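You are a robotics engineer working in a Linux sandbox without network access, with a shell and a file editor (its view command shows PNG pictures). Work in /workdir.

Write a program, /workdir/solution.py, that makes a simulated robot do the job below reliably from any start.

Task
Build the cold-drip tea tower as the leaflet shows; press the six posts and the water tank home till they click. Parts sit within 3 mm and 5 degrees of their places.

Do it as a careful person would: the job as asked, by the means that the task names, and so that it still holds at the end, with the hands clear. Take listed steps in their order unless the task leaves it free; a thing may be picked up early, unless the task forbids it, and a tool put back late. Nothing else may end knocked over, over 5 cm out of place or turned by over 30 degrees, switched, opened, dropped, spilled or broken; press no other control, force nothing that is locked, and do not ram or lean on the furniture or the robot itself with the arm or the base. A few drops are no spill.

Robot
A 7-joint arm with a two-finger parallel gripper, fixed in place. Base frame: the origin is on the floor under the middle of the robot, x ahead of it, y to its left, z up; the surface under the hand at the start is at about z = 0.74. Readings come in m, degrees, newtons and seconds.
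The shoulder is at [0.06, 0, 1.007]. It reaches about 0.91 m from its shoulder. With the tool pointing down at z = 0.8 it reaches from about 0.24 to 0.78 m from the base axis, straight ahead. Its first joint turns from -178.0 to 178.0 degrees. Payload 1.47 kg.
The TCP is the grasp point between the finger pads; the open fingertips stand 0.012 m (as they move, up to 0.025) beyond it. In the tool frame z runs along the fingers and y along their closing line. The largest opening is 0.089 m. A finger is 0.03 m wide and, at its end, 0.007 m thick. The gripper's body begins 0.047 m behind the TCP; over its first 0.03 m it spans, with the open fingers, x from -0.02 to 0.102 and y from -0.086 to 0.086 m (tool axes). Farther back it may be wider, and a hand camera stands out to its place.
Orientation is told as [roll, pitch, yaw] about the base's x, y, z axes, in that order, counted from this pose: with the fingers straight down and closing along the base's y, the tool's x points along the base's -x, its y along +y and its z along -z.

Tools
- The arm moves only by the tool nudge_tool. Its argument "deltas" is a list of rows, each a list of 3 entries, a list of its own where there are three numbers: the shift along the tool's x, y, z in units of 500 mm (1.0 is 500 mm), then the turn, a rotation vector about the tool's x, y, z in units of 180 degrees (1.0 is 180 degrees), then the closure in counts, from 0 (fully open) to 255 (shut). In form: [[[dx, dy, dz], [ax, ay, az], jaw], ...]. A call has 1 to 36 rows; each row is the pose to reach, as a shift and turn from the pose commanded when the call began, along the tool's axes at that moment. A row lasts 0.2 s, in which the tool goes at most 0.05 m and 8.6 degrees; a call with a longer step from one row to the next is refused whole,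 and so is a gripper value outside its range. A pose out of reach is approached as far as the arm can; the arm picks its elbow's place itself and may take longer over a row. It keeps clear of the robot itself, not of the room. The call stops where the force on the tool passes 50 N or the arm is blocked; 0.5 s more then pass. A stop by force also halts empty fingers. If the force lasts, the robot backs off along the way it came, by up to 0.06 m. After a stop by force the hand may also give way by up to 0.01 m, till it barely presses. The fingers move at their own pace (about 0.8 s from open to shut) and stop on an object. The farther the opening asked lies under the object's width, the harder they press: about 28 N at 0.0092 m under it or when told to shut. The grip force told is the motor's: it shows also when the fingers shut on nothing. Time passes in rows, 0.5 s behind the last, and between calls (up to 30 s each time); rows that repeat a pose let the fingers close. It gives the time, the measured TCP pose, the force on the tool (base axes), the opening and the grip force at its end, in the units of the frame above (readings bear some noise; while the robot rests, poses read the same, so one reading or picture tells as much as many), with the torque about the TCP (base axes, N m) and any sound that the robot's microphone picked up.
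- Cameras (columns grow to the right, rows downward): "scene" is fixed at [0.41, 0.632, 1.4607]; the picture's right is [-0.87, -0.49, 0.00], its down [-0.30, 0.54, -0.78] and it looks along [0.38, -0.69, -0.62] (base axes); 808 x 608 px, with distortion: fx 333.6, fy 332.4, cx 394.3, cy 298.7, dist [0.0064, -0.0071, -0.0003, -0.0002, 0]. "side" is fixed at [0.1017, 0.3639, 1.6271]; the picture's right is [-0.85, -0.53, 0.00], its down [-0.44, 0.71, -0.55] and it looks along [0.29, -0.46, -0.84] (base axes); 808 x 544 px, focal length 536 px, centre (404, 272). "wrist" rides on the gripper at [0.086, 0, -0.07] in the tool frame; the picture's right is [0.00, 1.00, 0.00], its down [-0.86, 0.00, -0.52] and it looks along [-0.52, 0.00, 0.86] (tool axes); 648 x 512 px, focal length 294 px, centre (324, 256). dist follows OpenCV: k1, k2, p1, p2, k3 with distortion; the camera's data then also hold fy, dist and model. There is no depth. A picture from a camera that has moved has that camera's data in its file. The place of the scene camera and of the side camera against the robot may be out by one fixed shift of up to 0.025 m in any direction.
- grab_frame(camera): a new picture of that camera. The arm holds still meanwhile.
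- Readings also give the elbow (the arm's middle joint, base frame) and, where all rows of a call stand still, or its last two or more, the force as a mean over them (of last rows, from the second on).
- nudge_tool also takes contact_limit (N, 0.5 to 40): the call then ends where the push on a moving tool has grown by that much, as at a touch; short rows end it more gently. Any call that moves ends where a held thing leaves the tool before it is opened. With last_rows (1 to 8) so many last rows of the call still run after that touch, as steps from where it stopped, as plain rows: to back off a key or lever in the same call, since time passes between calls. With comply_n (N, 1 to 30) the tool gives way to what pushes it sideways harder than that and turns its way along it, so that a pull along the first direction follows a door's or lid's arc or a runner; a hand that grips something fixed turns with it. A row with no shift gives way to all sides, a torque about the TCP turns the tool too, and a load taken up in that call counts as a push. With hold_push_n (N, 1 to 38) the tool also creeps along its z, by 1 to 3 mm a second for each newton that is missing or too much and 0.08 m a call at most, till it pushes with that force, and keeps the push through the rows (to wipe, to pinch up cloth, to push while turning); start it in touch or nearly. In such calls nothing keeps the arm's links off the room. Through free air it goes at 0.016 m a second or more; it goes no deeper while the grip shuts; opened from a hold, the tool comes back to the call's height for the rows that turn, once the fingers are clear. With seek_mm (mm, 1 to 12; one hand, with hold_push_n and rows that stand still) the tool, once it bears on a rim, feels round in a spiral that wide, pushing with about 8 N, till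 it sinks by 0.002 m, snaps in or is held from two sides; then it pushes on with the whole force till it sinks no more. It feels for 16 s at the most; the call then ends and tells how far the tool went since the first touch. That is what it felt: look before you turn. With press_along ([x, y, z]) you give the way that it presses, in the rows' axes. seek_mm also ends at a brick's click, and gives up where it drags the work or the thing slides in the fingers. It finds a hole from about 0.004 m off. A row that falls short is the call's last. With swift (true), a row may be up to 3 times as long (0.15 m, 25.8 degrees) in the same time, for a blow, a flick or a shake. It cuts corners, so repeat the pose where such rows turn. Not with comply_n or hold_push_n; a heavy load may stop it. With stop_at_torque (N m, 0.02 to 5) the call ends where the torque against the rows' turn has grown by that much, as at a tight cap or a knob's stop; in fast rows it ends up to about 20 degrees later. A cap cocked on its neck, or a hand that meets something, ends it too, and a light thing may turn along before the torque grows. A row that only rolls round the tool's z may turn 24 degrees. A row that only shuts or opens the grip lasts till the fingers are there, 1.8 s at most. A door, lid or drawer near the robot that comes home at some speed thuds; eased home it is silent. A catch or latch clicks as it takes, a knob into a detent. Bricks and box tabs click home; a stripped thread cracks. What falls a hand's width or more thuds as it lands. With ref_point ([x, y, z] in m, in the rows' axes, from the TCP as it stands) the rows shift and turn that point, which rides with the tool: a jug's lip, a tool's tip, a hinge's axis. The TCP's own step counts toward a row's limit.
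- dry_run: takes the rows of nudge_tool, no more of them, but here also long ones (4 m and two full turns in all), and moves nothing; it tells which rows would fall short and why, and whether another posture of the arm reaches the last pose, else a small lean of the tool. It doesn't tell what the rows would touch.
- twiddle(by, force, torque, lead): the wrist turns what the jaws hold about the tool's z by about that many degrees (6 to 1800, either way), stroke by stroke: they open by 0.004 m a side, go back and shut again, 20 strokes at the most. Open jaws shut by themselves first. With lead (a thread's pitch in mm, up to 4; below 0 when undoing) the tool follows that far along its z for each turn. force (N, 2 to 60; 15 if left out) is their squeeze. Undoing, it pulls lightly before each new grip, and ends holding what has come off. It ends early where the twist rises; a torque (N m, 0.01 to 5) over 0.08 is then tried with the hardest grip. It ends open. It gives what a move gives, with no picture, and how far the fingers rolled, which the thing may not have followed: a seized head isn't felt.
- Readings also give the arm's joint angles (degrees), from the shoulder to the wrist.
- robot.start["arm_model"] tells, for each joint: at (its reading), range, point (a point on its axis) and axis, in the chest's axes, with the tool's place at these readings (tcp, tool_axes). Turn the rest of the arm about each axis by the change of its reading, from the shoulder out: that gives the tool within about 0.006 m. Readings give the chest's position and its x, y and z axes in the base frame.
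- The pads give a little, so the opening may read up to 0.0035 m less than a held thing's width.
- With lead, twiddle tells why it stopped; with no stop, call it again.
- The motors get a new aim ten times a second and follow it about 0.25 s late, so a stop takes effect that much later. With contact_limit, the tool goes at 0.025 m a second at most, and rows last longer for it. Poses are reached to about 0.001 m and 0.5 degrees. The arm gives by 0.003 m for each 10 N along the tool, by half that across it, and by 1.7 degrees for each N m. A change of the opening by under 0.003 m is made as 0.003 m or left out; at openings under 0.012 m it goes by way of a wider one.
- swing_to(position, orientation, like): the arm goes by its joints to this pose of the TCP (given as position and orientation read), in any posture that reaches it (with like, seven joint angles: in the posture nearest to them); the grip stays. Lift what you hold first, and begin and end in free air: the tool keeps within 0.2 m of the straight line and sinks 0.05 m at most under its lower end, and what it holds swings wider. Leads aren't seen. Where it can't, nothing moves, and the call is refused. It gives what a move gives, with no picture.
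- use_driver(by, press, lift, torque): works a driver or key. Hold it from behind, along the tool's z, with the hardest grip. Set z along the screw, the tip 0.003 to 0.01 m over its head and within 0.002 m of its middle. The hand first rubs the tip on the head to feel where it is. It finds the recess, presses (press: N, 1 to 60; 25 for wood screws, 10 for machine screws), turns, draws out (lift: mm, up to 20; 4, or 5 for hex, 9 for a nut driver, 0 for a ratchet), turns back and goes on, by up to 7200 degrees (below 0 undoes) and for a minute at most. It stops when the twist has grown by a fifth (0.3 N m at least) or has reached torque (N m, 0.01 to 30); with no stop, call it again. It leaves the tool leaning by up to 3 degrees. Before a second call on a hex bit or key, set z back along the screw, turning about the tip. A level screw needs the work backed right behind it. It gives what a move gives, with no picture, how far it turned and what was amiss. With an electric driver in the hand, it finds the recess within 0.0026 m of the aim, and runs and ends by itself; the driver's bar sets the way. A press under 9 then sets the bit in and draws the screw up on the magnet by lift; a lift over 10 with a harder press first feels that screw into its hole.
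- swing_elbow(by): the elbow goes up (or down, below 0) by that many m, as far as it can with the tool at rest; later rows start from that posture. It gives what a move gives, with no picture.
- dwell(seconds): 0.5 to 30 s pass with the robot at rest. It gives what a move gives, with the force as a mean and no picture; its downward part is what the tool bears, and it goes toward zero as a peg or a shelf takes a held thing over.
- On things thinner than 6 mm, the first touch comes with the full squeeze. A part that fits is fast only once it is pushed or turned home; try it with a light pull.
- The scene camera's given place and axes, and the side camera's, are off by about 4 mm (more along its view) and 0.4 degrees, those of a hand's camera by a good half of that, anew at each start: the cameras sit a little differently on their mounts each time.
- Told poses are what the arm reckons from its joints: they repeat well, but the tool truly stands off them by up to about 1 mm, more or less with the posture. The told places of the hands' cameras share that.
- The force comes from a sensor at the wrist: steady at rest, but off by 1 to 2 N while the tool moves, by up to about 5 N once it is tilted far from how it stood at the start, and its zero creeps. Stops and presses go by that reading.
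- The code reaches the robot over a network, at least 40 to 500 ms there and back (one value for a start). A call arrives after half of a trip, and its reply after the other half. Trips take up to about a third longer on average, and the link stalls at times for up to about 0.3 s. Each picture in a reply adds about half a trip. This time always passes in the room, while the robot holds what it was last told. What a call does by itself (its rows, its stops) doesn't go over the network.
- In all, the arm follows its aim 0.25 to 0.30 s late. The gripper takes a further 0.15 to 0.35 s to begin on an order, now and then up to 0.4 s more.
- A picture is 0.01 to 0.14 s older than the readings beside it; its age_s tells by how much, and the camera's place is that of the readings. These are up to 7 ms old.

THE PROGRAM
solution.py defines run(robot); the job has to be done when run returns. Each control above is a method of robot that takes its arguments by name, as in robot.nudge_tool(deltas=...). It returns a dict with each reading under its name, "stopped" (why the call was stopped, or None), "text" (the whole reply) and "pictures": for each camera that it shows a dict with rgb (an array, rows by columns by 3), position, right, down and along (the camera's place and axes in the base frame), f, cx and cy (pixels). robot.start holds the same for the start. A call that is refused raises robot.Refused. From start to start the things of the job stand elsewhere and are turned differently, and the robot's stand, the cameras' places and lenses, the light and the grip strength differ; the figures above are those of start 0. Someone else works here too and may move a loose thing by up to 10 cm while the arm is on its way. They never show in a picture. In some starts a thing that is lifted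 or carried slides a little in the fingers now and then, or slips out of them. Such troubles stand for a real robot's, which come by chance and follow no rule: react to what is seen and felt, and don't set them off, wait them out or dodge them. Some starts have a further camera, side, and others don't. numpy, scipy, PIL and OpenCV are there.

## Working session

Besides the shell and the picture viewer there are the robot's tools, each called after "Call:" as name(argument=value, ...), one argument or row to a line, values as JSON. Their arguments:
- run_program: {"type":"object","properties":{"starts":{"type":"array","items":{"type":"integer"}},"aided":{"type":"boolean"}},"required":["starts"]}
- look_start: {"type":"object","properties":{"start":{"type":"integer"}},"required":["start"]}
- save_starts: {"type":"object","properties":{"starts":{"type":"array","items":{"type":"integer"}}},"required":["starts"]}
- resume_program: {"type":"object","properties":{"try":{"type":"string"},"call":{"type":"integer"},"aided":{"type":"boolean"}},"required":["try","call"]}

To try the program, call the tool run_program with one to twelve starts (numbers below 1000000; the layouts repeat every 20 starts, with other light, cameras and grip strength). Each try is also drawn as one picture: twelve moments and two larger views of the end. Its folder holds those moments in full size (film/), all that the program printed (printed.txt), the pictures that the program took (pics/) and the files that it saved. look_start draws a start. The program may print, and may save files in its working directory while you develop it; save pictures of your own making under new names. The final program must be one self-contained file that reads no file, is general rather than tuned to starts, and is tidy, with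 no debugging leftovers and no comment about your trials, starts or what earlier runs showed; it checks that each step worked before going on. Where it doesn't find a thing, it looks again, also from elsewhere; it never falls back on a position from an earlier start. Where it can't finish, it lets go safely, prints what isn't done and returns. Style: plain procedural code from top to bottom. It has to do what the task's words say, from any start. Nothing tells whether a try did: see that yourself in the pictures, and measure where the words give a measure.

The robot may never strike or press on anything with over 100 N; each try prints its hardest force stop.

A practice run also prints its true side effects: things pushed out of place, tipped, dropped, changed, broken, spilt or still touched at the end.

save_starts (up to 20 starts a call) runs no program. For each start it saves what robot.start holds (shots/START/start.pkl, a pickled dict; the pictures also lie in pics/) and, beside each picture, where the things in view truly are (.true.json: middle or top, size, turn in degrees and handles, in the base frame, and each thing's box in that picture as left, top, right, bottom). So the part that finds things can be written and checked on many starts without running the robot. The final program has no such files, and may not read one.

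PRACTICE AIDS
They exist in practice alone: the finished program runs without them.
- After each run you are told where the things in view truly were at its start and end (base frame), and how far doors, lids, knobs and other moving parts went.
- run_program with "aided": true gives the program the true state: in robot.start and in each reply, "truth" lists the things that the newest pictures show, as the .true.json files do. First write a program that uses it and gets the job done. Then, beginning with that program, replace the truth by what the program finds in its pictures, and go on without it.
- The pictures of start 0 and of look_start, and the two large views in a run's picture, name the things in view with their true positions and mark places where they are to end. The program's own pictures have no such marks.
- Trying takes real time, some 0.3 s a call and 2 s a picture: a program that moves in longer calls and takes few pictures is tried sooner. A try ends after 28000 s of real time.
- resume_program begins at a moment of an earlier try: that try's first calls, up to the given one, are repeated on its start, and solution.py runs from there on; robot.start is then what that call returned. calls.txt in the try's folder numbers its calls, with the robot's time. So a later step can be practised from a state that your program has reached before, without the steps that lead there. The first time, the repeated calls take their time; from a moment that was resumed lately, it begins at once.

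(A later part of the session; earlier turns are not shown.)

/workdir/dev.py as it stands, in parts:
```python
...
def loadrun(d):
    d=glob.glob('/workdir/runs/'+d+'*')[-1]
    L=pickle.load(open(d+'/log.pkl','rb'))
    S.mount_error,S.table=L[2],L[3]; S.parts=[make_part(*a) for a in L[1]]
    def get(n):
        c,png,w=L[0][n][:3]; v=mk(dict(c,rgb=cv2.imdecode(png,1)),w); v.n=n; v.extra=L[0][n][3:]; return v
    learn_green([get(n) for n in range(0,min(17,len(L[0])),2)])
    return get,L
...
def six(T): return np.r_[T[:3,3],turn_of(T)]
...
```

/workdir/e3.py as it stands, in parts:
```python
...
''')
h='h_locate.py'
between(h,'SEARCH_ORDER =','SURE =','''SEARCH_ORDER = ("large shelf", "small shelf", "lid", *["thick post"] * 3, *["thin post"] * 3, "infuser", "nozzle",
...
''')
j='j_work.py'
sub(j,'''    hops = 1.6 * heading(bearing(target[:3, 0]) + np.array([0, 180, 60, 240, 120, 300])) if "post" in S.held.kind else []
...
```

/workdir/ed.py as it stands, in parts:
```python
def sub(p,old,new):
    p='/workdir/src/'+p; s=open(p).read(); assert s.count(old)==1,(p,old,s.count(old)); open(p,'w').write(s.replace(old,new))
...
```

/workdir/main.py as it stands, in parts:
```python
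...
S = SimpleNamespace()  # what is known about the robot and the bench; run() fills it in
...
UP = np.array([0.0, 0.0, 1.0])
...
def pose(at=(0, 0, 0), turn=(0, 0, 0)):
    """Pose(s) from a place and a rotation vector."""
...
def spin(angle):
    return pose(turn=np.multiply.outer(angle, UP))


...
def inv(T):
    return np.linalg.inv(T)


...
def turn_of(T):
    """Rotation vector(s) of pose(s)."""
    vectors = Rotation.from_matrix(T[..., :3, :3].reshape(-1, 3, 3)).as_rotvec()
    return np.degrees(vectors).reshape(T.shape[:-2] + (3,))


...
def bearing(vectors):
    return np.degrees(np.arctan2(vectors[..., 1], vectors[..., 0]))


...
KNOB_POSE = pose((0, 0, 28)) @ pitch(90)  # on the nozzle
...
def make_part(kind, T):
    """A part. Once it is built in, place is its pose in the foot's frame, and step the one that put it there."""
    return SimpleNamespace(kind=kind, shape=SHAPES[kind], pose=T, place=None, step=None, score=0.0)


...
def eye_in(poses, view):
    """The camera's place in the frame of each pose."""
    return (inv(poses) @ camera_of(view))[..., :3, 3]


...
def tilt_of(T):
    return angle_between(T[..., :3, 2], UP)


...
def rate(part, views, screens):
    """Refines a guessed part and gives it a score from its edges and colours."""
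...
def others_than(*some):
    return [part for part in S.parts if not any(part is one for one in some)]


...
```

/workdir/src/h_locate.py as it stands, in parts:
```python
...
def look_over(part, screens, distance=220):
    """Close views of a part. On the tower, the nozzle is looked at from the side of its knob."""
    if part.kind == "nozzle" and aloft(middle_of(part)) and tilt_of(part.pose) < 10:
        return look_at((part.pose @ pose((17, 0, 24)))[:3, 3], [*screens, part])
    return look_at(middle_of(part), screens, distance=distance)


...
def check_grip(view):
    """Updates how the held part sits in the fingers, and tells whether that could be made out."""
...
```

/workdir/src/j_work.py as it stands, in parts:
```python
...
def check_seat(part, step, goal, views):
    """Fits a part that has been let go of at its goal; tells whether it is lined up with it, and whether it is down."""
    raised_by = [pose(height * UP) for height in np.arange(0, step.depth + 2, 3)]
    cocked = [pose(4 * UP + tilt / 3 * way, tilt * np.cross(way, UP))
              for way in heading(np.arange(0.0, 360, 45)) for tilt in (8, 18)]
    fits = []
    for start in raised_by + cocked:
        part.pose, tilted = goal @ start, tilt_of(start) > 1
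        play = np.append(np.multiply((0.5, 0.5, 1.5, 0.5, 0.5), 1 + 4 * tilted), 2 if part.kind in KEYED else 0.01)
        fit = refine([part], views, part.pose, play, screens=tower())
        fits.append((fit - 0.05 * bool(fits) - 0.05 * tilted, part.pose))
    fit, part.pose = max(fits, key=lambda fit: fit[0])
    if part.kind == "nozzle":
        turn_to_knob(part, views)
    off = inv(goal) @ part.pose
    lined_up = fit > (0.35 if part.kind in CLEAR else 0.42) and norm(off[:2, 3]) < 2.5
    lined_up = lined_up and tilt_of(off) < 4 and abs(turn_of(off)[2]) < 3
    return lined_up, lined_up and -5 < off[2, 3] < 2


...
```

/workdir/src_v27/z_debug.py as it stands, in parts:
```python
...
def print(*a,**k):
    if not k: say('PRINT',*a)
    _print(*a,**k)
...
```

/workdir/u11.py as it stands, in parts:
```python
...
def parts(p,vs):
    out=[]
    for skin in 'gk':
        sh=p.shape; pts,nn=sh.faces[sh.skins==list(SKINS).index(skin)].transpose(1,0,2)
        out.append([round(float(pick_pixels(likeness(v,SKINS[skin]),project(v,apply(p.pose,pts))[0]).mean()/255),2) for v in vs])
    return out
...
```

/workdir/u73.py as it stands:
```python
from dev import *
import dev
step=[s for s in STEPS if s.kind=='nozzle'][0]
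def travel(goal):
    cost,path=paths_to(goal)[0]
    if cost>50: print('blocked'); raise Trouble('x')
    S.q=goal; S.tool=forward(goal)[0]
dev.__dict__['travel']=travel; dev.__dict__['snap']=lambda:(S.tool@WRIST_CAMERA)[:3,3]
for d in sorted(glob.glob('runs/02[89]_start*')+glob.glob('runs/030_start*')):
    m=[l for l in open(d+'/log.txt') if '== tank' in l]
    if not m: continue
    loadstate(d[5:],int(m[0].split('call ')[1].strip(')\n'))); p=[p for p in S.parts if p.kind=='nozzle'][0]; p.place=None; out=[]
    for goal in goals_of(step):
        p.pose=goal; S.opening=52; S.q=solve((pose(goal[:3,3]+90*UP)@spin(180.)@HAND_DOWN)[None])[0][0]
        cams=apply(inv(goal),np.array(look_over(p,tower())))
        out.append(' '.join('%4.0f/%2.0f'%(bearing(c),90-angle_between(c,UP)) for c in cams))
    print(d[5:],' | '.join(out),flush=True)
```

```bash
cd /workdir; export OMP_NUM_THREADS=1 OPENBLAS_NUM_THREADS=1; python - <<'E'
from ed import *
sub('h_locate.py','''(part.pose @ pose((17, 0, 24)))[:3, 3]''','''(part.pose @ KNOB_POSE @ pose(15 * UP))[:3, 3]''')
sub('j_work.py','abs(turn_of(off)[2]) < 3','abs(turn_of(off)[2]) < 2.5')
E
python u73.py | head -8 & 
cat > u74.py <<'E'
from dev import *
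w=lambda a:(a+180)%360-180
for d in sorted(glob.glob('runs/02[2-9]_start*')+glob.glob('runs/030_start*')):
    try: get,L=loadrun(d[5:])
    except Exception: continue
    LOG=L[0]
    if len(LOG)<60 or not LOG[0][5]: continue
    for n in [n for n in range(3,len(LOG)) if LOG[n][4] and LOG[n][4][0]=='nozzle' and not LOG[n-1][4]]:
        S.parts=[]
        for k,T,pl in LOG[n-1][3]:
            S.parts.append(make_part(k,T)); S.parts[-1].place=pl
        p=[p for p in S.parts if p.kind=='nozzle'][0]; T0=p.pose; vs=[get(n-3),get(n-2)]
        t=time.time(); rate(p,vs,others_than(p)); t=time.time()-t
        ch=inv(T0)@p.pose; txt='%s tilt %3.0f score %.2f change %s %.1fs'%(d[5:],tilt_of(T0),p.score,six(ch).round(1),t)
        # in hand
        tr=[t for t in LOG[n][5] if t['name']=='drip nozzle']
        if tr and tr[0].get('tilt',0)<5:
            v=get(n); S.parts=[]
            for k,T,pl in LOG[n][3]:
                S.parts.append(make_part(k,T)); S.parts[-1].place=pl
            p=[p for p in S.parts if p.kind=='nozzle'][0]; S.held=p; S.grip=LOG[n][4][1]@(spin(turn_of(ch)[2])); S.width=30; S.origin=T0
            e=lambda:w(bearing((v.tool@S.grip)[:3,0])+90-tr[0]['yaw']); e0=e(); check_grip(v); S.held=None
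            txt+=' | az %4.0f in hand %.1f -> %.1f'%(bearing(eye_in(p.pose,v)),e0,e())
        print(txt,flush=True)
E
time python u74.py; wait
```

```text
022_start121 tilt   0 score 0.73 change [-0.   0.   0.  -0.  -0.   0.4] 0.2s | az -179 in hand -0.0 -> -0.0
022_start122 tilt   0 score 0.79 change [-0.  -0.   0.  -0.   0.  -0.8] 0.2s | az    1 in hand -0.8 -> -0.5
022_start123 tilt   0 score 0.66 change [-0.   0.   0.1  0.  -0.   0.4] 0.2s | az   -1 in hand -0.3 -> -0.1
022_start125 tilt   0 score 0.76 change [ 0.1 -0.  -0.   0.  -0.  -1. ] 0.2s | az    2 in hand 0.2 -> -0.3
022_start127 tilt   0 score 0.70 change [ 0.2 -0.   0.1  0.  -0.   0.1] 0.1s | az   15 in hand 0.5 -> 0.3
022_start134 tilt   0 score 0.68 change [ 0.2  0.1 -0.   0.  -0.  -1.7] 0.2s | az  -26 in hand 1.9 -> 0.1
023_start135 tilt   0 score 0.75 change [ 0.2 -0.  -0.2  0.  -0.   0.6] 0.1s | az  179 in hand -1.2 -> -1.2
028_start160  -22/56  -78/58 |   74/58  -78/58 |   74/58  -35/56
028_start164    5/56   74/58 |   74/58  -78/58 |  -36/56   56/71
028_start165  -79/58   73/58 |    4/56   73/58 |   31/56  -79/58
028_start170   33/56  -58/71 |   75/58  -76/58 |  -21/56   57/71
028_start173  -19/56   74/67 |    7/56  -73/67 |   -6/69  107/60
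028_start178   28/56  -64/71 |  -82/59   70/58 |  -13/56   66/71
029_start161    9/56  -73/58 |   79/58  -73/58 |  -17/56   79/58
029_start162  -76/58   75/58 |    6/56   75/58 |   33/56  -76/58
023_start137 tilt   0 score 0.78 change [ 0.  -0.   0.   0.  -0.   0.2] 0.1s | az    0 in hand -0.5 -> -0.8
023_start138 tilt   0 score 0.72 change [ 0.   0.  -0.   0.   0.   0.6] 0.2s | az  134 in hand -0.3 -> -0.3
023_start139 tilt   0 score 0.74 change [ 0.1 -0.  -0.1  0.  -0.   0.8] 0.1s | az -179 in hand -0.9 -> -0.9
023_start141 tilt   0 score 0.72 change [-0.   0.   0.  -0.  -0.   0.9] 0.2s | az  179 in hand -0.3 -> -0.3
023_start142 tilt   0 score 0.74 change [ 0.1  0.  -0.   0.  -0.  -1.1] 0.2s | az   34 in hand 0.3 -> 0.3
024_start144 tilt  90 score 0.72 change [-0.1  0.  -0.   0.1  0.2  3.6] 0.1s | az  116 in hand 0.1 -> 0.1
024_start156 tilt   0 score 0.68 change [ 0.1 -0.  -0.   0.   0.   0.6] 0.1s | az -180 in hand -0.4 -> -0.4
024_start159 tilt  90 score 0.74 change [ 0.1  0.1 -0.  -0.  -0.  -3.5] 0.1s | az -116 in hand -0.8 -> -0.9
028_start160 tilt   0 score 0.80 change [ 0.1 -0.  -0.  -0.   0.  -0.5] 0.1s | az -179 in hand 0.8 -> 0.8
028_start164 tilt  90 score 0.75 change [-0.2 -0.1 -0.2 -0.3  0.7 -0.4] 0.2s | az -133 in hand -0.1 -> -0.1
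028_start165 tilt   0 score 0.75 change [ 0.1 -0.  -0.1 -0.   0.   0.4] 0.1s | az   -0 in hand -0.0 -> -0.1
028_start170 tilt  89 score 0.64 change [-0.3  0.4 -0.2  0.6  0.9 -0.8] 0.2s
028_start170 tilt  90 score 0.73 change [-0.2  0.2 -0.1  0.2  0.4  2.1] 0.1s | az  120 in hand -0.1 -> -0.1
028_start173 tilt   0 score 0.69 change [ 0.1  0.  -0.1 -0.   0.   0.8] 0.1s | az  -17 in hand -1.0 -> -0.8
028_start178 tilt   0 score 0.71 change [ 0.  -0.  -0.  -0.   0.   0.6] 0.1s | az  120 in hand -2.8 -> -2.8
029_start161 tilt   0 score 0.73 change [-0.   0.   0.   0.   0.   0.6] 0.1s | az -179 in hand -0.6 -> -0.6
029_start162 tilt   0 score 0.78 change [ 0.   0.  -0.  -0.  -0.  -0.7] 0.2s | az    0 in hand 0.3 -> 0.6
029_start163 tilt   0 score 0.70 change [-0.   0.   0.1 -0.  -0.   0.7] 0.1s | az   -2 in hand -0.6 -> -0.0
029_start167 tilt   0 score 0.74 change [ 0.1 -0.   0.  -0.  -0.   0.3] 0.1s | az   15 in hand -0.7 -> -0.5
029_start168 tilt   0 score 0.69 change [ 0.   0.  -0.1  0.   0.   0.8] 0.1s | az -179 in hand 0.3 -> 0.3
030_start169 tilt   0 score 0.76 change [ 0.1  0.  -0.1 -0.   0.  -1.1] 0.1s | az -178 in hand -0.2 -> -0.2
030_start171 tilt   0 score 0.73 change [ 0.2  0.  -0.1  0.  -0.  -1. ] 0.1s | az -177 in hand 0.6 -> 0.6
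030_start172 tilt   0 score 0.74 change [ 0.2  0.   0.  -0.  -0.   1.6] 0.1s | az   27 in hand -0.0 -> 0.0
030_start174 tilt   0 score 0.76 change [-0.1 -0.   0.  -0.   0.  -1.5] 0.1s | az -148 in hand -0.2 -> -0.2
030_start175 tilt   0 score 0.69 change [ 0.  -0.  -0.   0.  -0.  -1.2] 0.1s | az -178 in hand -0.6 -> -0.6
030_start176 tilt   0 score 0.72 change [ 0.   0.   0.  -0.  -0.   0.8] 0.1s | az  178 in hand -0.3 -> -0.3Traceback (most recent call last):
  File "/workdir/u73.py", line 17, in <module>
    print(d[5:],' | '.join(out),flush=True)
    ~~~~~^^^^^^^^^^^^^^^^^^^^^^^^^^^^^^^^^^
BrokenPipeError: [Errno 32] Broken pipe
Exception ignored on flushing sys.stdout:
BrokenPipeError: [Errno 32] Broken pipe

real	0m33.044s
user	0m39.603s
sys	0m2.163s
```

```bash
cd /workdir; cat build.sh; sh build.sh; awk 'length>120' solution.py; grep -n -i "pickle\|truth\|open(" solution.py; wc solution.py; cp solution.py final_c.py; cp -r src src_v28; diff final_b.py final_c.py
```

```text
cd /workdir; cat src/[a-w]_*.py $1 > solution.py; python -m pyflakes solution.py 2>/dev/null; python -c "exec(open('solution.py').read())"
 1809 11377 86336 solution.py
184c184
<     "knob": ([(0, 21), (4.7, 21), (4.7, 27), (0, 27)], "ddd"),
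---
>     "knob": ([(0, 20.4), (4.5, 20.4), (4.5, 26.2), (0, 26.2)], "ddd"),
186c186
< KNOB_POSE = pose((0, 0, 27)) @ pitch(90)  # on the nozzle
---
> KNOB_POSE = pose((0, 0, 28)) @ pitch(90)  # on the nozzle
505a506
> ONLY_TURN = 0.01, 0.01, 0.01, 0.01, 0.01, 4  # play for a fit that only turns a part about its axis
670c671,675
<     nozzle.pose = turns[scores.max(1).argmax()]
---
>     fits = []
>     for start in turns[scores.max(1).argmax()] @ spin(np.arange(-8.0, 9, 4)):
>         nozzle.pose = start
>         fits.append((refine([nozzle], views, start, ONLY_TURN, (1.4, 1, 0.7)), nozzle.pose))
>     nozzle.pose = max(fits, key=lambda fit: fit[0])[1]
1160a1166,1172
> def look_over(part, screens, distance=220):
>     """Close views of a part. On the tower, the nozzle is looked at from the side of its knob."""
>     if part.kind == "nozzle" and aloft(middle_of(part)) and tilt_of(part.pose) < 10:
>         return look_at((part.pose @ KNOB_POSE @ pose(15 * UP))[:3, 3], [*screens, part])
>     return look_at(middle_of(part), screens, distance=distance)
> 
> 
1164c1176
<     views = look_at(before, others, distance=max(220, 3.2 * part.shape.radius))
---
>     views = look_over(part, others, max(220, 3.2 * part.shape.radius))
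1301,1302c1313,1314
<     if part.kind == "nozzle":
<         refine([part], [view], part.pose, (0.01, 0.01, 0.01, 0.01, 0.01, 4))
---
>     if part.kind == "nozzle" and abs(bearing(eye_in(part.pose, view))) < 40:  # its knob faces the camera
>         refine([part], [view], part.pose, ONLY_TURN)
1376,1377c1388,1389
<     if kind == "nozzle":
<         costs += np.abs(grasps[:, 0, 1])
---
>     if kind == "nozzle":  # its knob had best face the camera, and be clear of the fingers
>         costs += 3 * grasps[:, 0, 1] ** 2 + 0.5 * (grasps[:, 0, 0] < 0)
1630a1643,1644
>     if part.kind == "nozzle":
>         turn_to_knob(part, views)
1632c1646,1647
<     lined_up = fit > (0.35 if part.kind in CLEAR else 0.42) and norm(off[:2, 3]) < 2.5 and norm(turn_of(off)) < 4
---
>     lined_up = fit > (0.35 if part.kind in CLEAR else 0.42) and norm(off[:2, 3]) < 2.5
>     lined_up = lined_up and tilt_of(off) < 4 and abs(turn_of(off)[2]) < 2.5
1643c1658
<             views = look_at(middle_of(part), tower())
---
>             views = look_over(part, tower())
1674c1689
<     if not finish(part, step, [snap()]):
---
>     if not finish(part, step, [] if part.kind == "nozzle" else [snap()]):  # one view does not tell the knob's turn
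```

Call:
run_program(
  starts=[2030,2009,2011,2012,2018,2024],
)

```text
start 2030: the program ran to its end; ended at 1588 s after 1024 calls; force stops 0; side effects: none; picture: runs/037_start2030/film.png
truly, at the start (base frame, m): tower foot middle [0.403, 0.441, 0.751], turned 68.0 degrees; small carafe middle [0.174, 0.38, 0.779], turned -25.0 degrees; large oak shelf middle [0.247, 0.638, 0.747], turned -58.0 degrees; amber brewing glass middle [0.74, 0.342, 0.765], turned -55.0 degrees; steel infuser middle [0.577, 0.014, 0.763], turned -53.0 degrees; drip dish middle [0.378, 0.155, 0.748], turned -67.0 degrees; small oak shelf middle [0.517, 0.189, 0.747], turned -40.0 degrees; drip nozzle middle [0.823, 0.363, 0.753], turned 109.0 degrees; tank lid middle [0.246, 0.28, 0.753], turned -174.0 degrees; thick post middle [0.098, 0.558, 0.808], turned -51.0 degrees; thick post middle [0.13, 0.517, 0.808], turned -51.0 degrees; thick post middle [0.163, 0.477, 0.808], turned -51.0 degrees; thin post middle [0.054, 0.523, 0.8], turned -51.0 degrees; thin post middle [0.087, 0.483, 0.8], turned -51.0 degrees; thin post middle [0.119, 0.442, 0.8], turned -51.0 degrees; water tank middle [0.524, 0.194, 0.784], turned -4.0 degrees
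truly, at the end (base frame, m): tower foot middle [0.403, 0.44, 0.751], turned 68.0 degrees; small carafe middle [0.403, 0.44, 0.794], turned -18.0 degrees; large oak shelf middle [0.417, 0.451, 0.868], turned -52.0 degrees; amber brewing glass middle [0.404, 0.44, 0.888], turned 155.0 degrees; steel infuser middle [0.403, 0.44, 0.911], turned 0.0 degrees; drip dish middle [0.403, 0.439, 0.936], turned -30.0 degrees; small oak shelf middle [0.413, 0.447, 0.965], turned -52.0 degrees; drip nozzle middle [0.402, 0.445, 0.972], turned -170.0 degrees; tank lid middle [0.403, 0.44, 1.058], turned -151.0 degrees; thick post middle [0.34, 0.466, 0.812], turned -44.0 degrees; thick post middle [0.412, 0.373, 0.812], turned -134.0 degrees; thick post middle [0.456, 0.482, 0.812], turned -73.0 degrees; thin post middle [0.409, 0.394, 0.917], turned 152.0 degrees; thin post middle [0.36, 0.457, 0.917], turned -29.0 degrees; thin post middle [0.439, 0.468, 0.917], turned -149.0 degrees; water tank middle [0.403, 0.44, 1.016], turned -57.0 degrees
Trying again: the hand met something on its way to the small shelf.
The tower is built.

start 2009: the program ran to its end; ended at 1406 s after 927 calls; force stops 0; side effects: none; picture: runs/037_start2009/film.png
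truly, at the start (base frame, m): tower foot middle [0.554, -0.142, 0.751], turned -24.0 degrees; small carafe middle [0.335, -0.008, 0.779], turned -44.0 degrees; large oak shelf middle [0.591, 0.223, 0.747], turned 14.0 degrees; amber brewing glass middle [0.43, -0.582, 0.775], turned 59.0 degrees; steel infuser middle [0.665, -0.601, 0.763], turned -179.0 degrees; drip dish middle [0.41, -0.447, 0.748], turned -34.0 degrees; small oak shelf middle [0.332, -0.269, 0.747], turned -75.0 degrees; drip nozzle middle [0.491, -0.433, 0.761], turned 167.0 degrees; tank lid middle [0.393, -0.093, 0.753], turned 176.0 degrees; thick post middle [0.363, 0.214, 0.808], turned -70.0 degrees; thick post middle [0.381, 0.165, 0.808], turned -70.0 degrees; thick post middle [0.399, 0.116, 0.808], turned -70.0 degrees; thin post middle [0.31, 0.195, 0.8], turned -70.0 degrees; thin post middle [0.328, 0.146, 0.8], turned -70.0 degrees; thin post middle [0.346, 0.097, 0.8], turned -70.0 degrees; water tank middle [0.391, -0.445, 0.786], turned -133.0 degrees
truly, at the end (base frame, m): tower foot middle [0.554, -0.142, 0.751], turned -24.0 degrees; small carafe middle [0.554, -0.143, 0.794], turned -113.0 degrees; large oak shelf middle [0.562, -0.127, 0.868], turned -24.0 degrees; amber brewing glass middle [0.554, -0.144, 0.888], turned 81.0 degrees; steel infuser middle [0.555, -0.144, 0.911], turned -85.0 degrees; drip dish middle [0.555, -0.144, 0.936], turned -31.0 degrees; small oak shelf middle [0.56, -0.132, 0.965], turned -24.0 degrees; drip nozzle middle [0.561, -0.142, 0.972], turned 97.0 degrees; tank lid middle [0.555, -0.142, 1.058], turned 168.0 degrees; thick post middle [0.582, -0.08, 0.812], turned -109.0 degrees; thick post middle [0.594, -0.197, 0.812], turned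 -154.0 degrees; thick post middle [0.486, -0.149, 0.812], turned -64.0 degrees; thin post middle [0.573, -0.101, 0.917], turned -94.0 degrees; thin post middle [0.581, -0.18, 0.917], turned -154.0 degrees; thin post middle [0.509, -0.147, 0.917], turned 160.0 degrees; water tank middle [0.556, -0.143, 1.016], turned 88.0 degrees
The tower is built.

start 2011: the program ran to its end; ended at 1405 s after 878 calls; force stops 0; side effects: none; picture: runs/037_start2011/film.png
truly, at the start (base frame, m): tower foot middle [0.522, 0.003, 0.751], turned -173.0 degrees; small carafe middle [0.248, -0.132, 0.779], turned 39.0 degrees; large oak shelf middle [0.535, 0.283, 0.747], turned 124.0 degrees; amber brewing glass middle [0.296, -0.004, 0.775], turned 53.0 degrees; steel infuser middle [0.408, -0.408, 0.763], turned 82.0 degrees; drip dish middle [0.262, -0.444, 0.748], turned -100.0 degrees; small oak shelf middle [0.406, -0.262, 0.747], turned 87.0 degrees; drip nozzle middle [0.349, -0.161, 0.761], turned -120.0 degrees; tank lid middle [0.364, 0.094, 0.753], turned 42.0 degrees; thick post middle [0.302, 0.296, 0.808], turned -72.0 degrees; thick post middle [0.318, 0.247, 0.808], turned -72.0 degrees; thick post middle [0.333, 0.197, 0.808], turned -72.0 degrees; thin post middle [0.249, 0.279, 0.8], turned -72.0 degrees; thin post middle [0.264, 0.23, 0.8], turned -72.0 degrees; thin post middle [0.28, 0.18, 0.8], turned -72.0 degrees; water tank middle [0.614, -0.341, 0.769], turned -172.0 degrees
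truly, at the end (base frame, m): tower foot middle [0.522, 0.003, 0.751], turned -173.0 degrees; small carafe middle [0.523, 0.003, 0.794], turned 16.0 degrees; large oak shelf middle [0.507, 0.01, 0.868], turned 67.0 degrees; amber brewing glass middle [0.523, 0.003, 0.888], turned 15.0 degrees; steel infuser middle [0.523, 0.003, 0.911], turned 134.0 degrees; drip dish middle [0.523, 0.003, 0.936], turned -34.0 degrees; small oak shelf middle [0.525, -0.008, 0.965], turned -173.0 degrees; drip nozzle middle [0.519, 0.001, 0.972], turned -53.0 degrees; tank lid middle [0.523, 0.004, 1.058], turned 48.0 degrees; thick post middle [0.577, 0.044, 0.812], turned -81.0 degrees; thick post middle [0.53, -0.064, 0.812], turned 174.0 degrees; thick post middle [0.46, 0.03, 0.812], turned 160.0 degrees; thin post middle [0.481, 0.021, 0.917], turned -20.0 degrees; thin post middle [0.528, -0.042, 0.917], turned 158.0 degrees; thin post middle [0.56, 0.031, 0.917], turned -127.0 degrees; water tank middle [0.524, 0.004, 1.016], turned 79.0 degrees
The tower is built.

start 2012: the program ran to its end; ended at 1606 s after 905 calls; force stops 0; side effects: none; picture: runs/037_start2012/film.png
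truly, at the start (base frame, m): tower foot middle [0.523, -0.069, 0.751], turned -164.0 degrees; small carafe middle [0.348, -0.091, 0.779], turned 162.0 degrees; large oak shelf middle [0.524, 0.204, 0.747], turned 60.0 degrees; amber brewing glass middle [0.713, -0.53, 0.775], turned -176.0 degrees; steel infuser middle [0.715, -0.402, 0.763], turned 156.0 degrees; drip dish middle [0.312, -0.441, 0.748], turned -126.0 degrees; small oak shelf middle [0.469, -0.301, 0.747], turned 86.0 degrees; drip nozzle middle [0.481, -0.583, 0.761], turned -139.0 degrees; tank lid middle [0.345, -0.224, 0.753], turned 12.0 degrees; thick post middle [0.346, 0.22, 0.808], turned -80.0 degrees; thick post middle [0.355, 0.169, 0.808], turned -80.0 degrees; thick post middle [0.364, 0.118, 0.808], turned -80.0 degrees; thin post middle [0.291, 0.21, 0.8], turned -80.0 degrees; thin post middle [0.3, 0.159, 0.8], turned -80.0 degrees; thin post middle [0.309, 0.108, 0.8], turned -80.0 degrees; water tank middle [0.345, -0.311, 0.769], turned 94.0 degrees
truly, at the end (base frame, m): tower foot middle [0.523, -0.069, 0.751], turned -164.0 degrees; small carafe middle [0.524, -0.069, 0.794], turned -152.0 degrees; large oak shelf middle [0.506, -0.065, 0.868], turned 76.0 degrees; amber brewing glass middle [0.524, -0.07, 0.888], turned 140.0 degrees; steel infuser middle [0.524, -0.07, 0.911], turned -113.0 degrees; drip dish middle [0.524, -0.07, 0.936], turned -80.0 degrees; small oak shelf middle [0.512, -0.067, 0.965], turned 76.0 degrees; drip nozzle middle [0.52, -0.074, 0.972], turned -45.0 degrees; tank lid middle [0.523, -0.07, 1.058], turned 73.0 degrees; thick post middle [0.457, -0.053, 0.812], turned 161.0 degrees; thick post middle [0.541, -0.135, 0.812], turned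 -170.0 degrees; thick post middle [0.57, -0.021, 0.812], turned -139.0 degrees; thin post middle [0.555, -0.036, 0.917], turned -124.0 degrees; thin post middle [0.479, -0.058, 0.917], turned -169.0 degrees; thin post middle [0.536, -0.114, 0.917], turned 177.0 degrees; water tank middle [0.524, -0.07, 1.016], turned -130.0 degrees
The tower is built.

start 2018: the program ran to its end; ended at 1605 s after 1110 calls; force stops 0; side effects: none; picture: runs/037_start2018/film.png
truly, at the start (base frame, m): tower foot middle [0.414, 0.418, 0.751], turned 59.0 degrees; small carafe middle [0.238, 0.357, 0.779], turned -104.0 degrees; large oak shelf middle [0.243, 0.634, 0.747], turned 18.0 degrees; amber brewing glass middle [0.53, 0.516, 0.775], turned -28.0 degrees; steel infuser middle [0.687, 0.127, 0.763], turned -65.0 degrees; drip dish middle [0.424, 0.144, 0.748], turned -45.0 degrees; small oak shelf middle [0.536, 0.248, 0.747], turned 59.0 degrees; drip nozzle middle [0.675, 0.404, 0.761], turned 141.0 degrees; tank lid middle [0.349, 0.237, 0.753], turned 58.0 degrees; thick post middle [0.102, 0.551, 0.808], turned -41.0 degrees; thick post middle [0.141, 0.517, 0.808], turned -41.0 degrees; thick post middle [0.18, 0.482, 0.808], turned -41.0 degrees; thin post middle [0.065, 0.509, 0.8], turned -41.0 degrees; thin post middle [0.104, 0.475, 0.8], turned -41.0 degrees; thin post middle [0.143, 0.44, 0.8], turned -41.0 degrees; water tank middle [0.59, 0.06, 0.769], turned -152.0 degrees
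truly, at the end (base frame, m): tower foot middle [0.414, 0.418, 0.751], turned 59.0 degrees; small carafe middle [0.414, 0.417, 0.794], turned -135.0 degrees; large oak shelf middle [0.43, 0.426, 0.868], turned -61.0 degrees; amber brewing glass middle [0.414, 0.417, 0.888], turned -74.0 degrees; steel infuser middle [0.414, 0.418, 0.911], turned -36.0 degrees; drip dish middle [0.415, 0.419, 0.936], turned -46.0 degrees; small oak shelf middle [0.415, 0.406, 0.965], turned 179.0 degrees; drip nozzle middle [0.416, 0.423, 0.972], turned -180.0 degrees; tank lid middle [0.415, 0.417, 1.058], turned 72.0 degrees; thick post middle [0.413, 0.35, 0.812], turned 4.0 degrees; thick post middle [0.355, 0.453, 0.812], turned -41.0 degrees; thick post middle [0.473, 0.451, 0.812], turned -42.0 degrees; thin post middle [0.414, 0.372, 0.917], turned 141.0 degrees; thin post middle [0.375, 0.442, 0.917], turned -27.0 degrees; thin post middle [0.455, 0.44, 0.917], turned -146.0 degrees; water tank middle [0.416, 0.418, 1.016], turned 154.0 degrees
Trying again: the nozzle slipped out of the fingers.
Trying again: the nozzle does not sit in its place.
The tower is built.

start 2024: the program ran to its end; ended at 1267 s after 869 calls; force stops 0; side effects: none; picture: runs/037_start2024/film.png
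truly, at the start (base frame, m): tower foot middle [0.477, 0.331, 0.751], turned -51.0 degrees; small carafe middle [0.287, 0.297, 0.779], turned 111.0 degrees; large oak shelf middle [0.33, 0.508, 0.747], turned 133.0 degrees; amber brewing glass middle [0.698, 0.27, 0.775], turned 85.0 degrees; steel infuser middle [0.833, 0.051, 0.763], turned -70.0 degrees; drip dish middle [0.406, 0.059, 0.748], turned -109.0 degrees; small oak shelf middle [0.533, -0.026, 0.747], turned 125.0 degrees; drip nozzle middle [0.737, 0.141, 0.753], turned 146.0 degrees; tank lid middle [0.382, 0.19, 0.753], turned 79.0 degrees; thick post middle [0.198, 0.473, 0.808], turned -63.0 degrees; thick post middle [0.221, 0.427, 0.808], turned -63.0 degrees; thick post middle [0.245, 0.381, 0.808], turned -63.0 degrees; thin post middle [0.148, 0.448, 0.8], turned -63.0 degrees; thin post middle [0.172, 0.401, 0.8], turned -63.0 degrees; thin post middle [0.195, 0.355, 0.8], turned -63.0 degrees; water tank middle [0.568, 0.08, 0.768], turned 26.0 degrees
truly, at the end (base frame, m): tower foot middle [0.477, 0.331, 0.751], turned -51.0 degrees; small carafe middle [0.478, 0.331, 0.794], turned 127.0 degrees; large oak shelf middle [0.461, 0.336, 0.868], turned 69.0 degrees; amber brewing glass middle [0.477, 0.331, 0.888], turned 80.0 degrees; steel infuser middle [0.476, 0.33, 0.911], turned -75.0 degrees; drip dish middle [0.476, 0.329, 0.936], turned -40.0 degrees; small oak shelf middle [0.478, 0.318, 0.965], turned -171.0 degrees; drip nozzle middle [0.482, 0.327, 0.972], turned 69.0 degrees; tank lid middle [0.477, 0.329, 1.058], turned 148.0 degrees; thick post middle [0.488, 0.264, 0.812], turned -159.0 degrees; thick post middle [0.413, 0.355, 0.812], turned -54.0 degrees; thick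 post middle [0.53, 0.374, 0.812], turned -68.0 degrees; thin post middle [0.485, 0.285, 0.917], turned 141.0 degrees; thin post middle [0.434, 0.346, 0.917], turned -24.0 degrees; thin post middle [0.513, 0.359, 0.917], turned -144.0 degrees; water tank middle [0.476, 0.329, 1.016], turned 24.0 degrees
The tower is built.
```

View /workdir/runs/037_start2018/film.png

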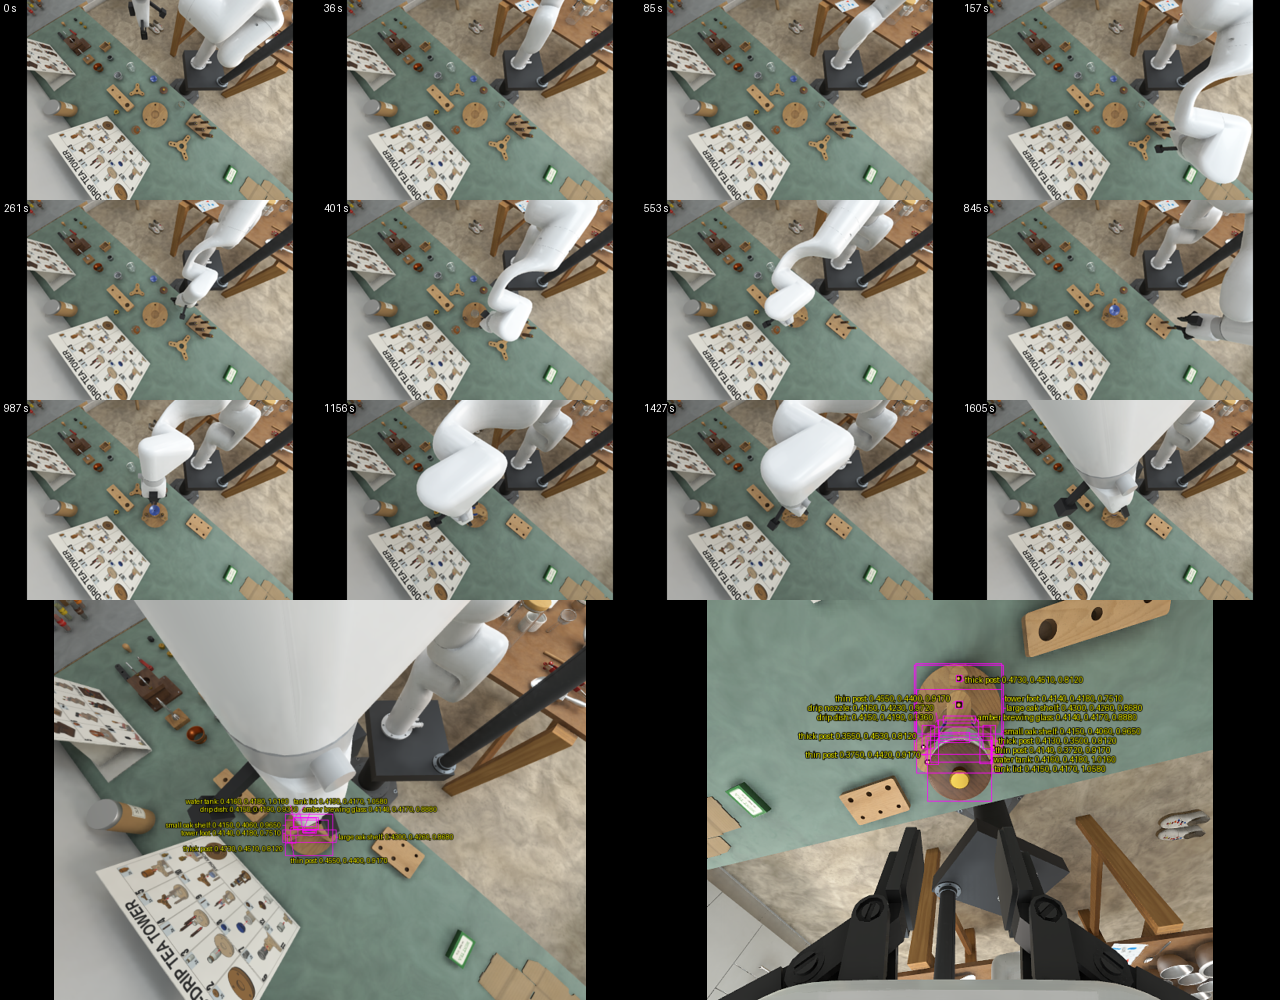

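View /workdir/runs/037_start2030/film.png

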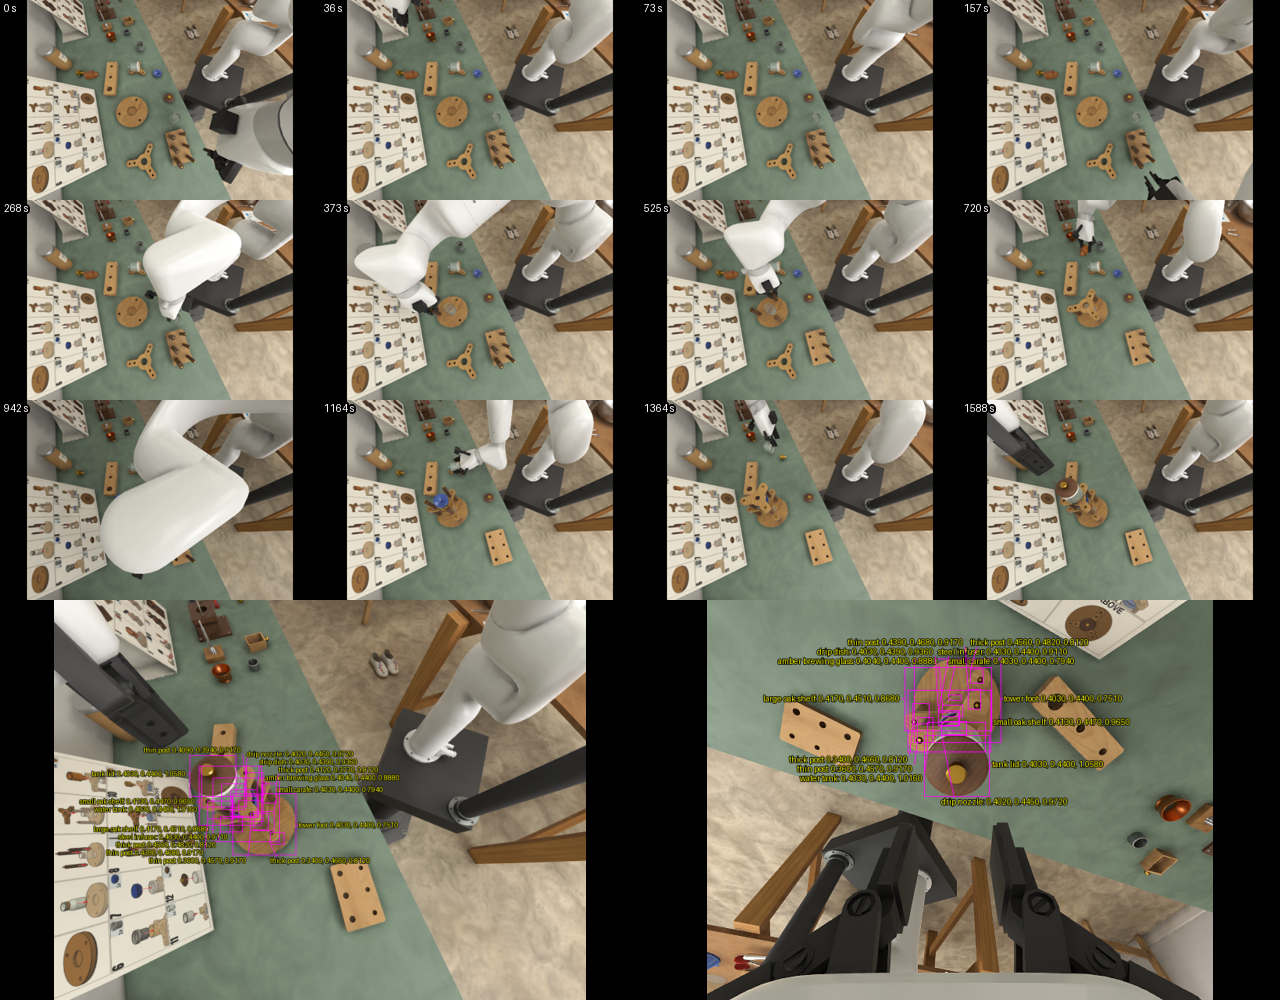

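```bash
cd /workdir; for d in runs/037_*; do echo $d; ls $d | tr '\n' ' '; echo; cat $d/printed.txt; done; ls runs/037_start2030/film
```

```text
runs/037_start2009
calls.txt film film.png pics printed.txt solution.py 
The tower is built.
runs/037_start2011
calls.txt film film.png pics printed.txt solution.py 
The tower is built.
runs/037_start2012
calls.txt film film.png pics printed.txt solution.py 
The tower is built.
runs/037_start2018
calls.txt film film.png pics printed.txt solution.py 
Trying again: the nozzle slipped out of the fingers.
Trying again: the nozzle does not sit in its place.
The tower is built.
runs/037_start2024
calls.txt film film.png pics printed.txt solution.py 
The tower is built.
runs/037_start2030
calls.txt film film.png pics printed.txt solution.py 
Trying again: the hand met something on its way to the small shelf.
The tower is built.
00_0s.png
01_36s.png
02_73s.png
03_157s.png
04_268s.png
05_373s.png
06_525s.png
07_720s.png
08_942s.png
09_1164s.png
10_1364s.png
11_1588s.png
```

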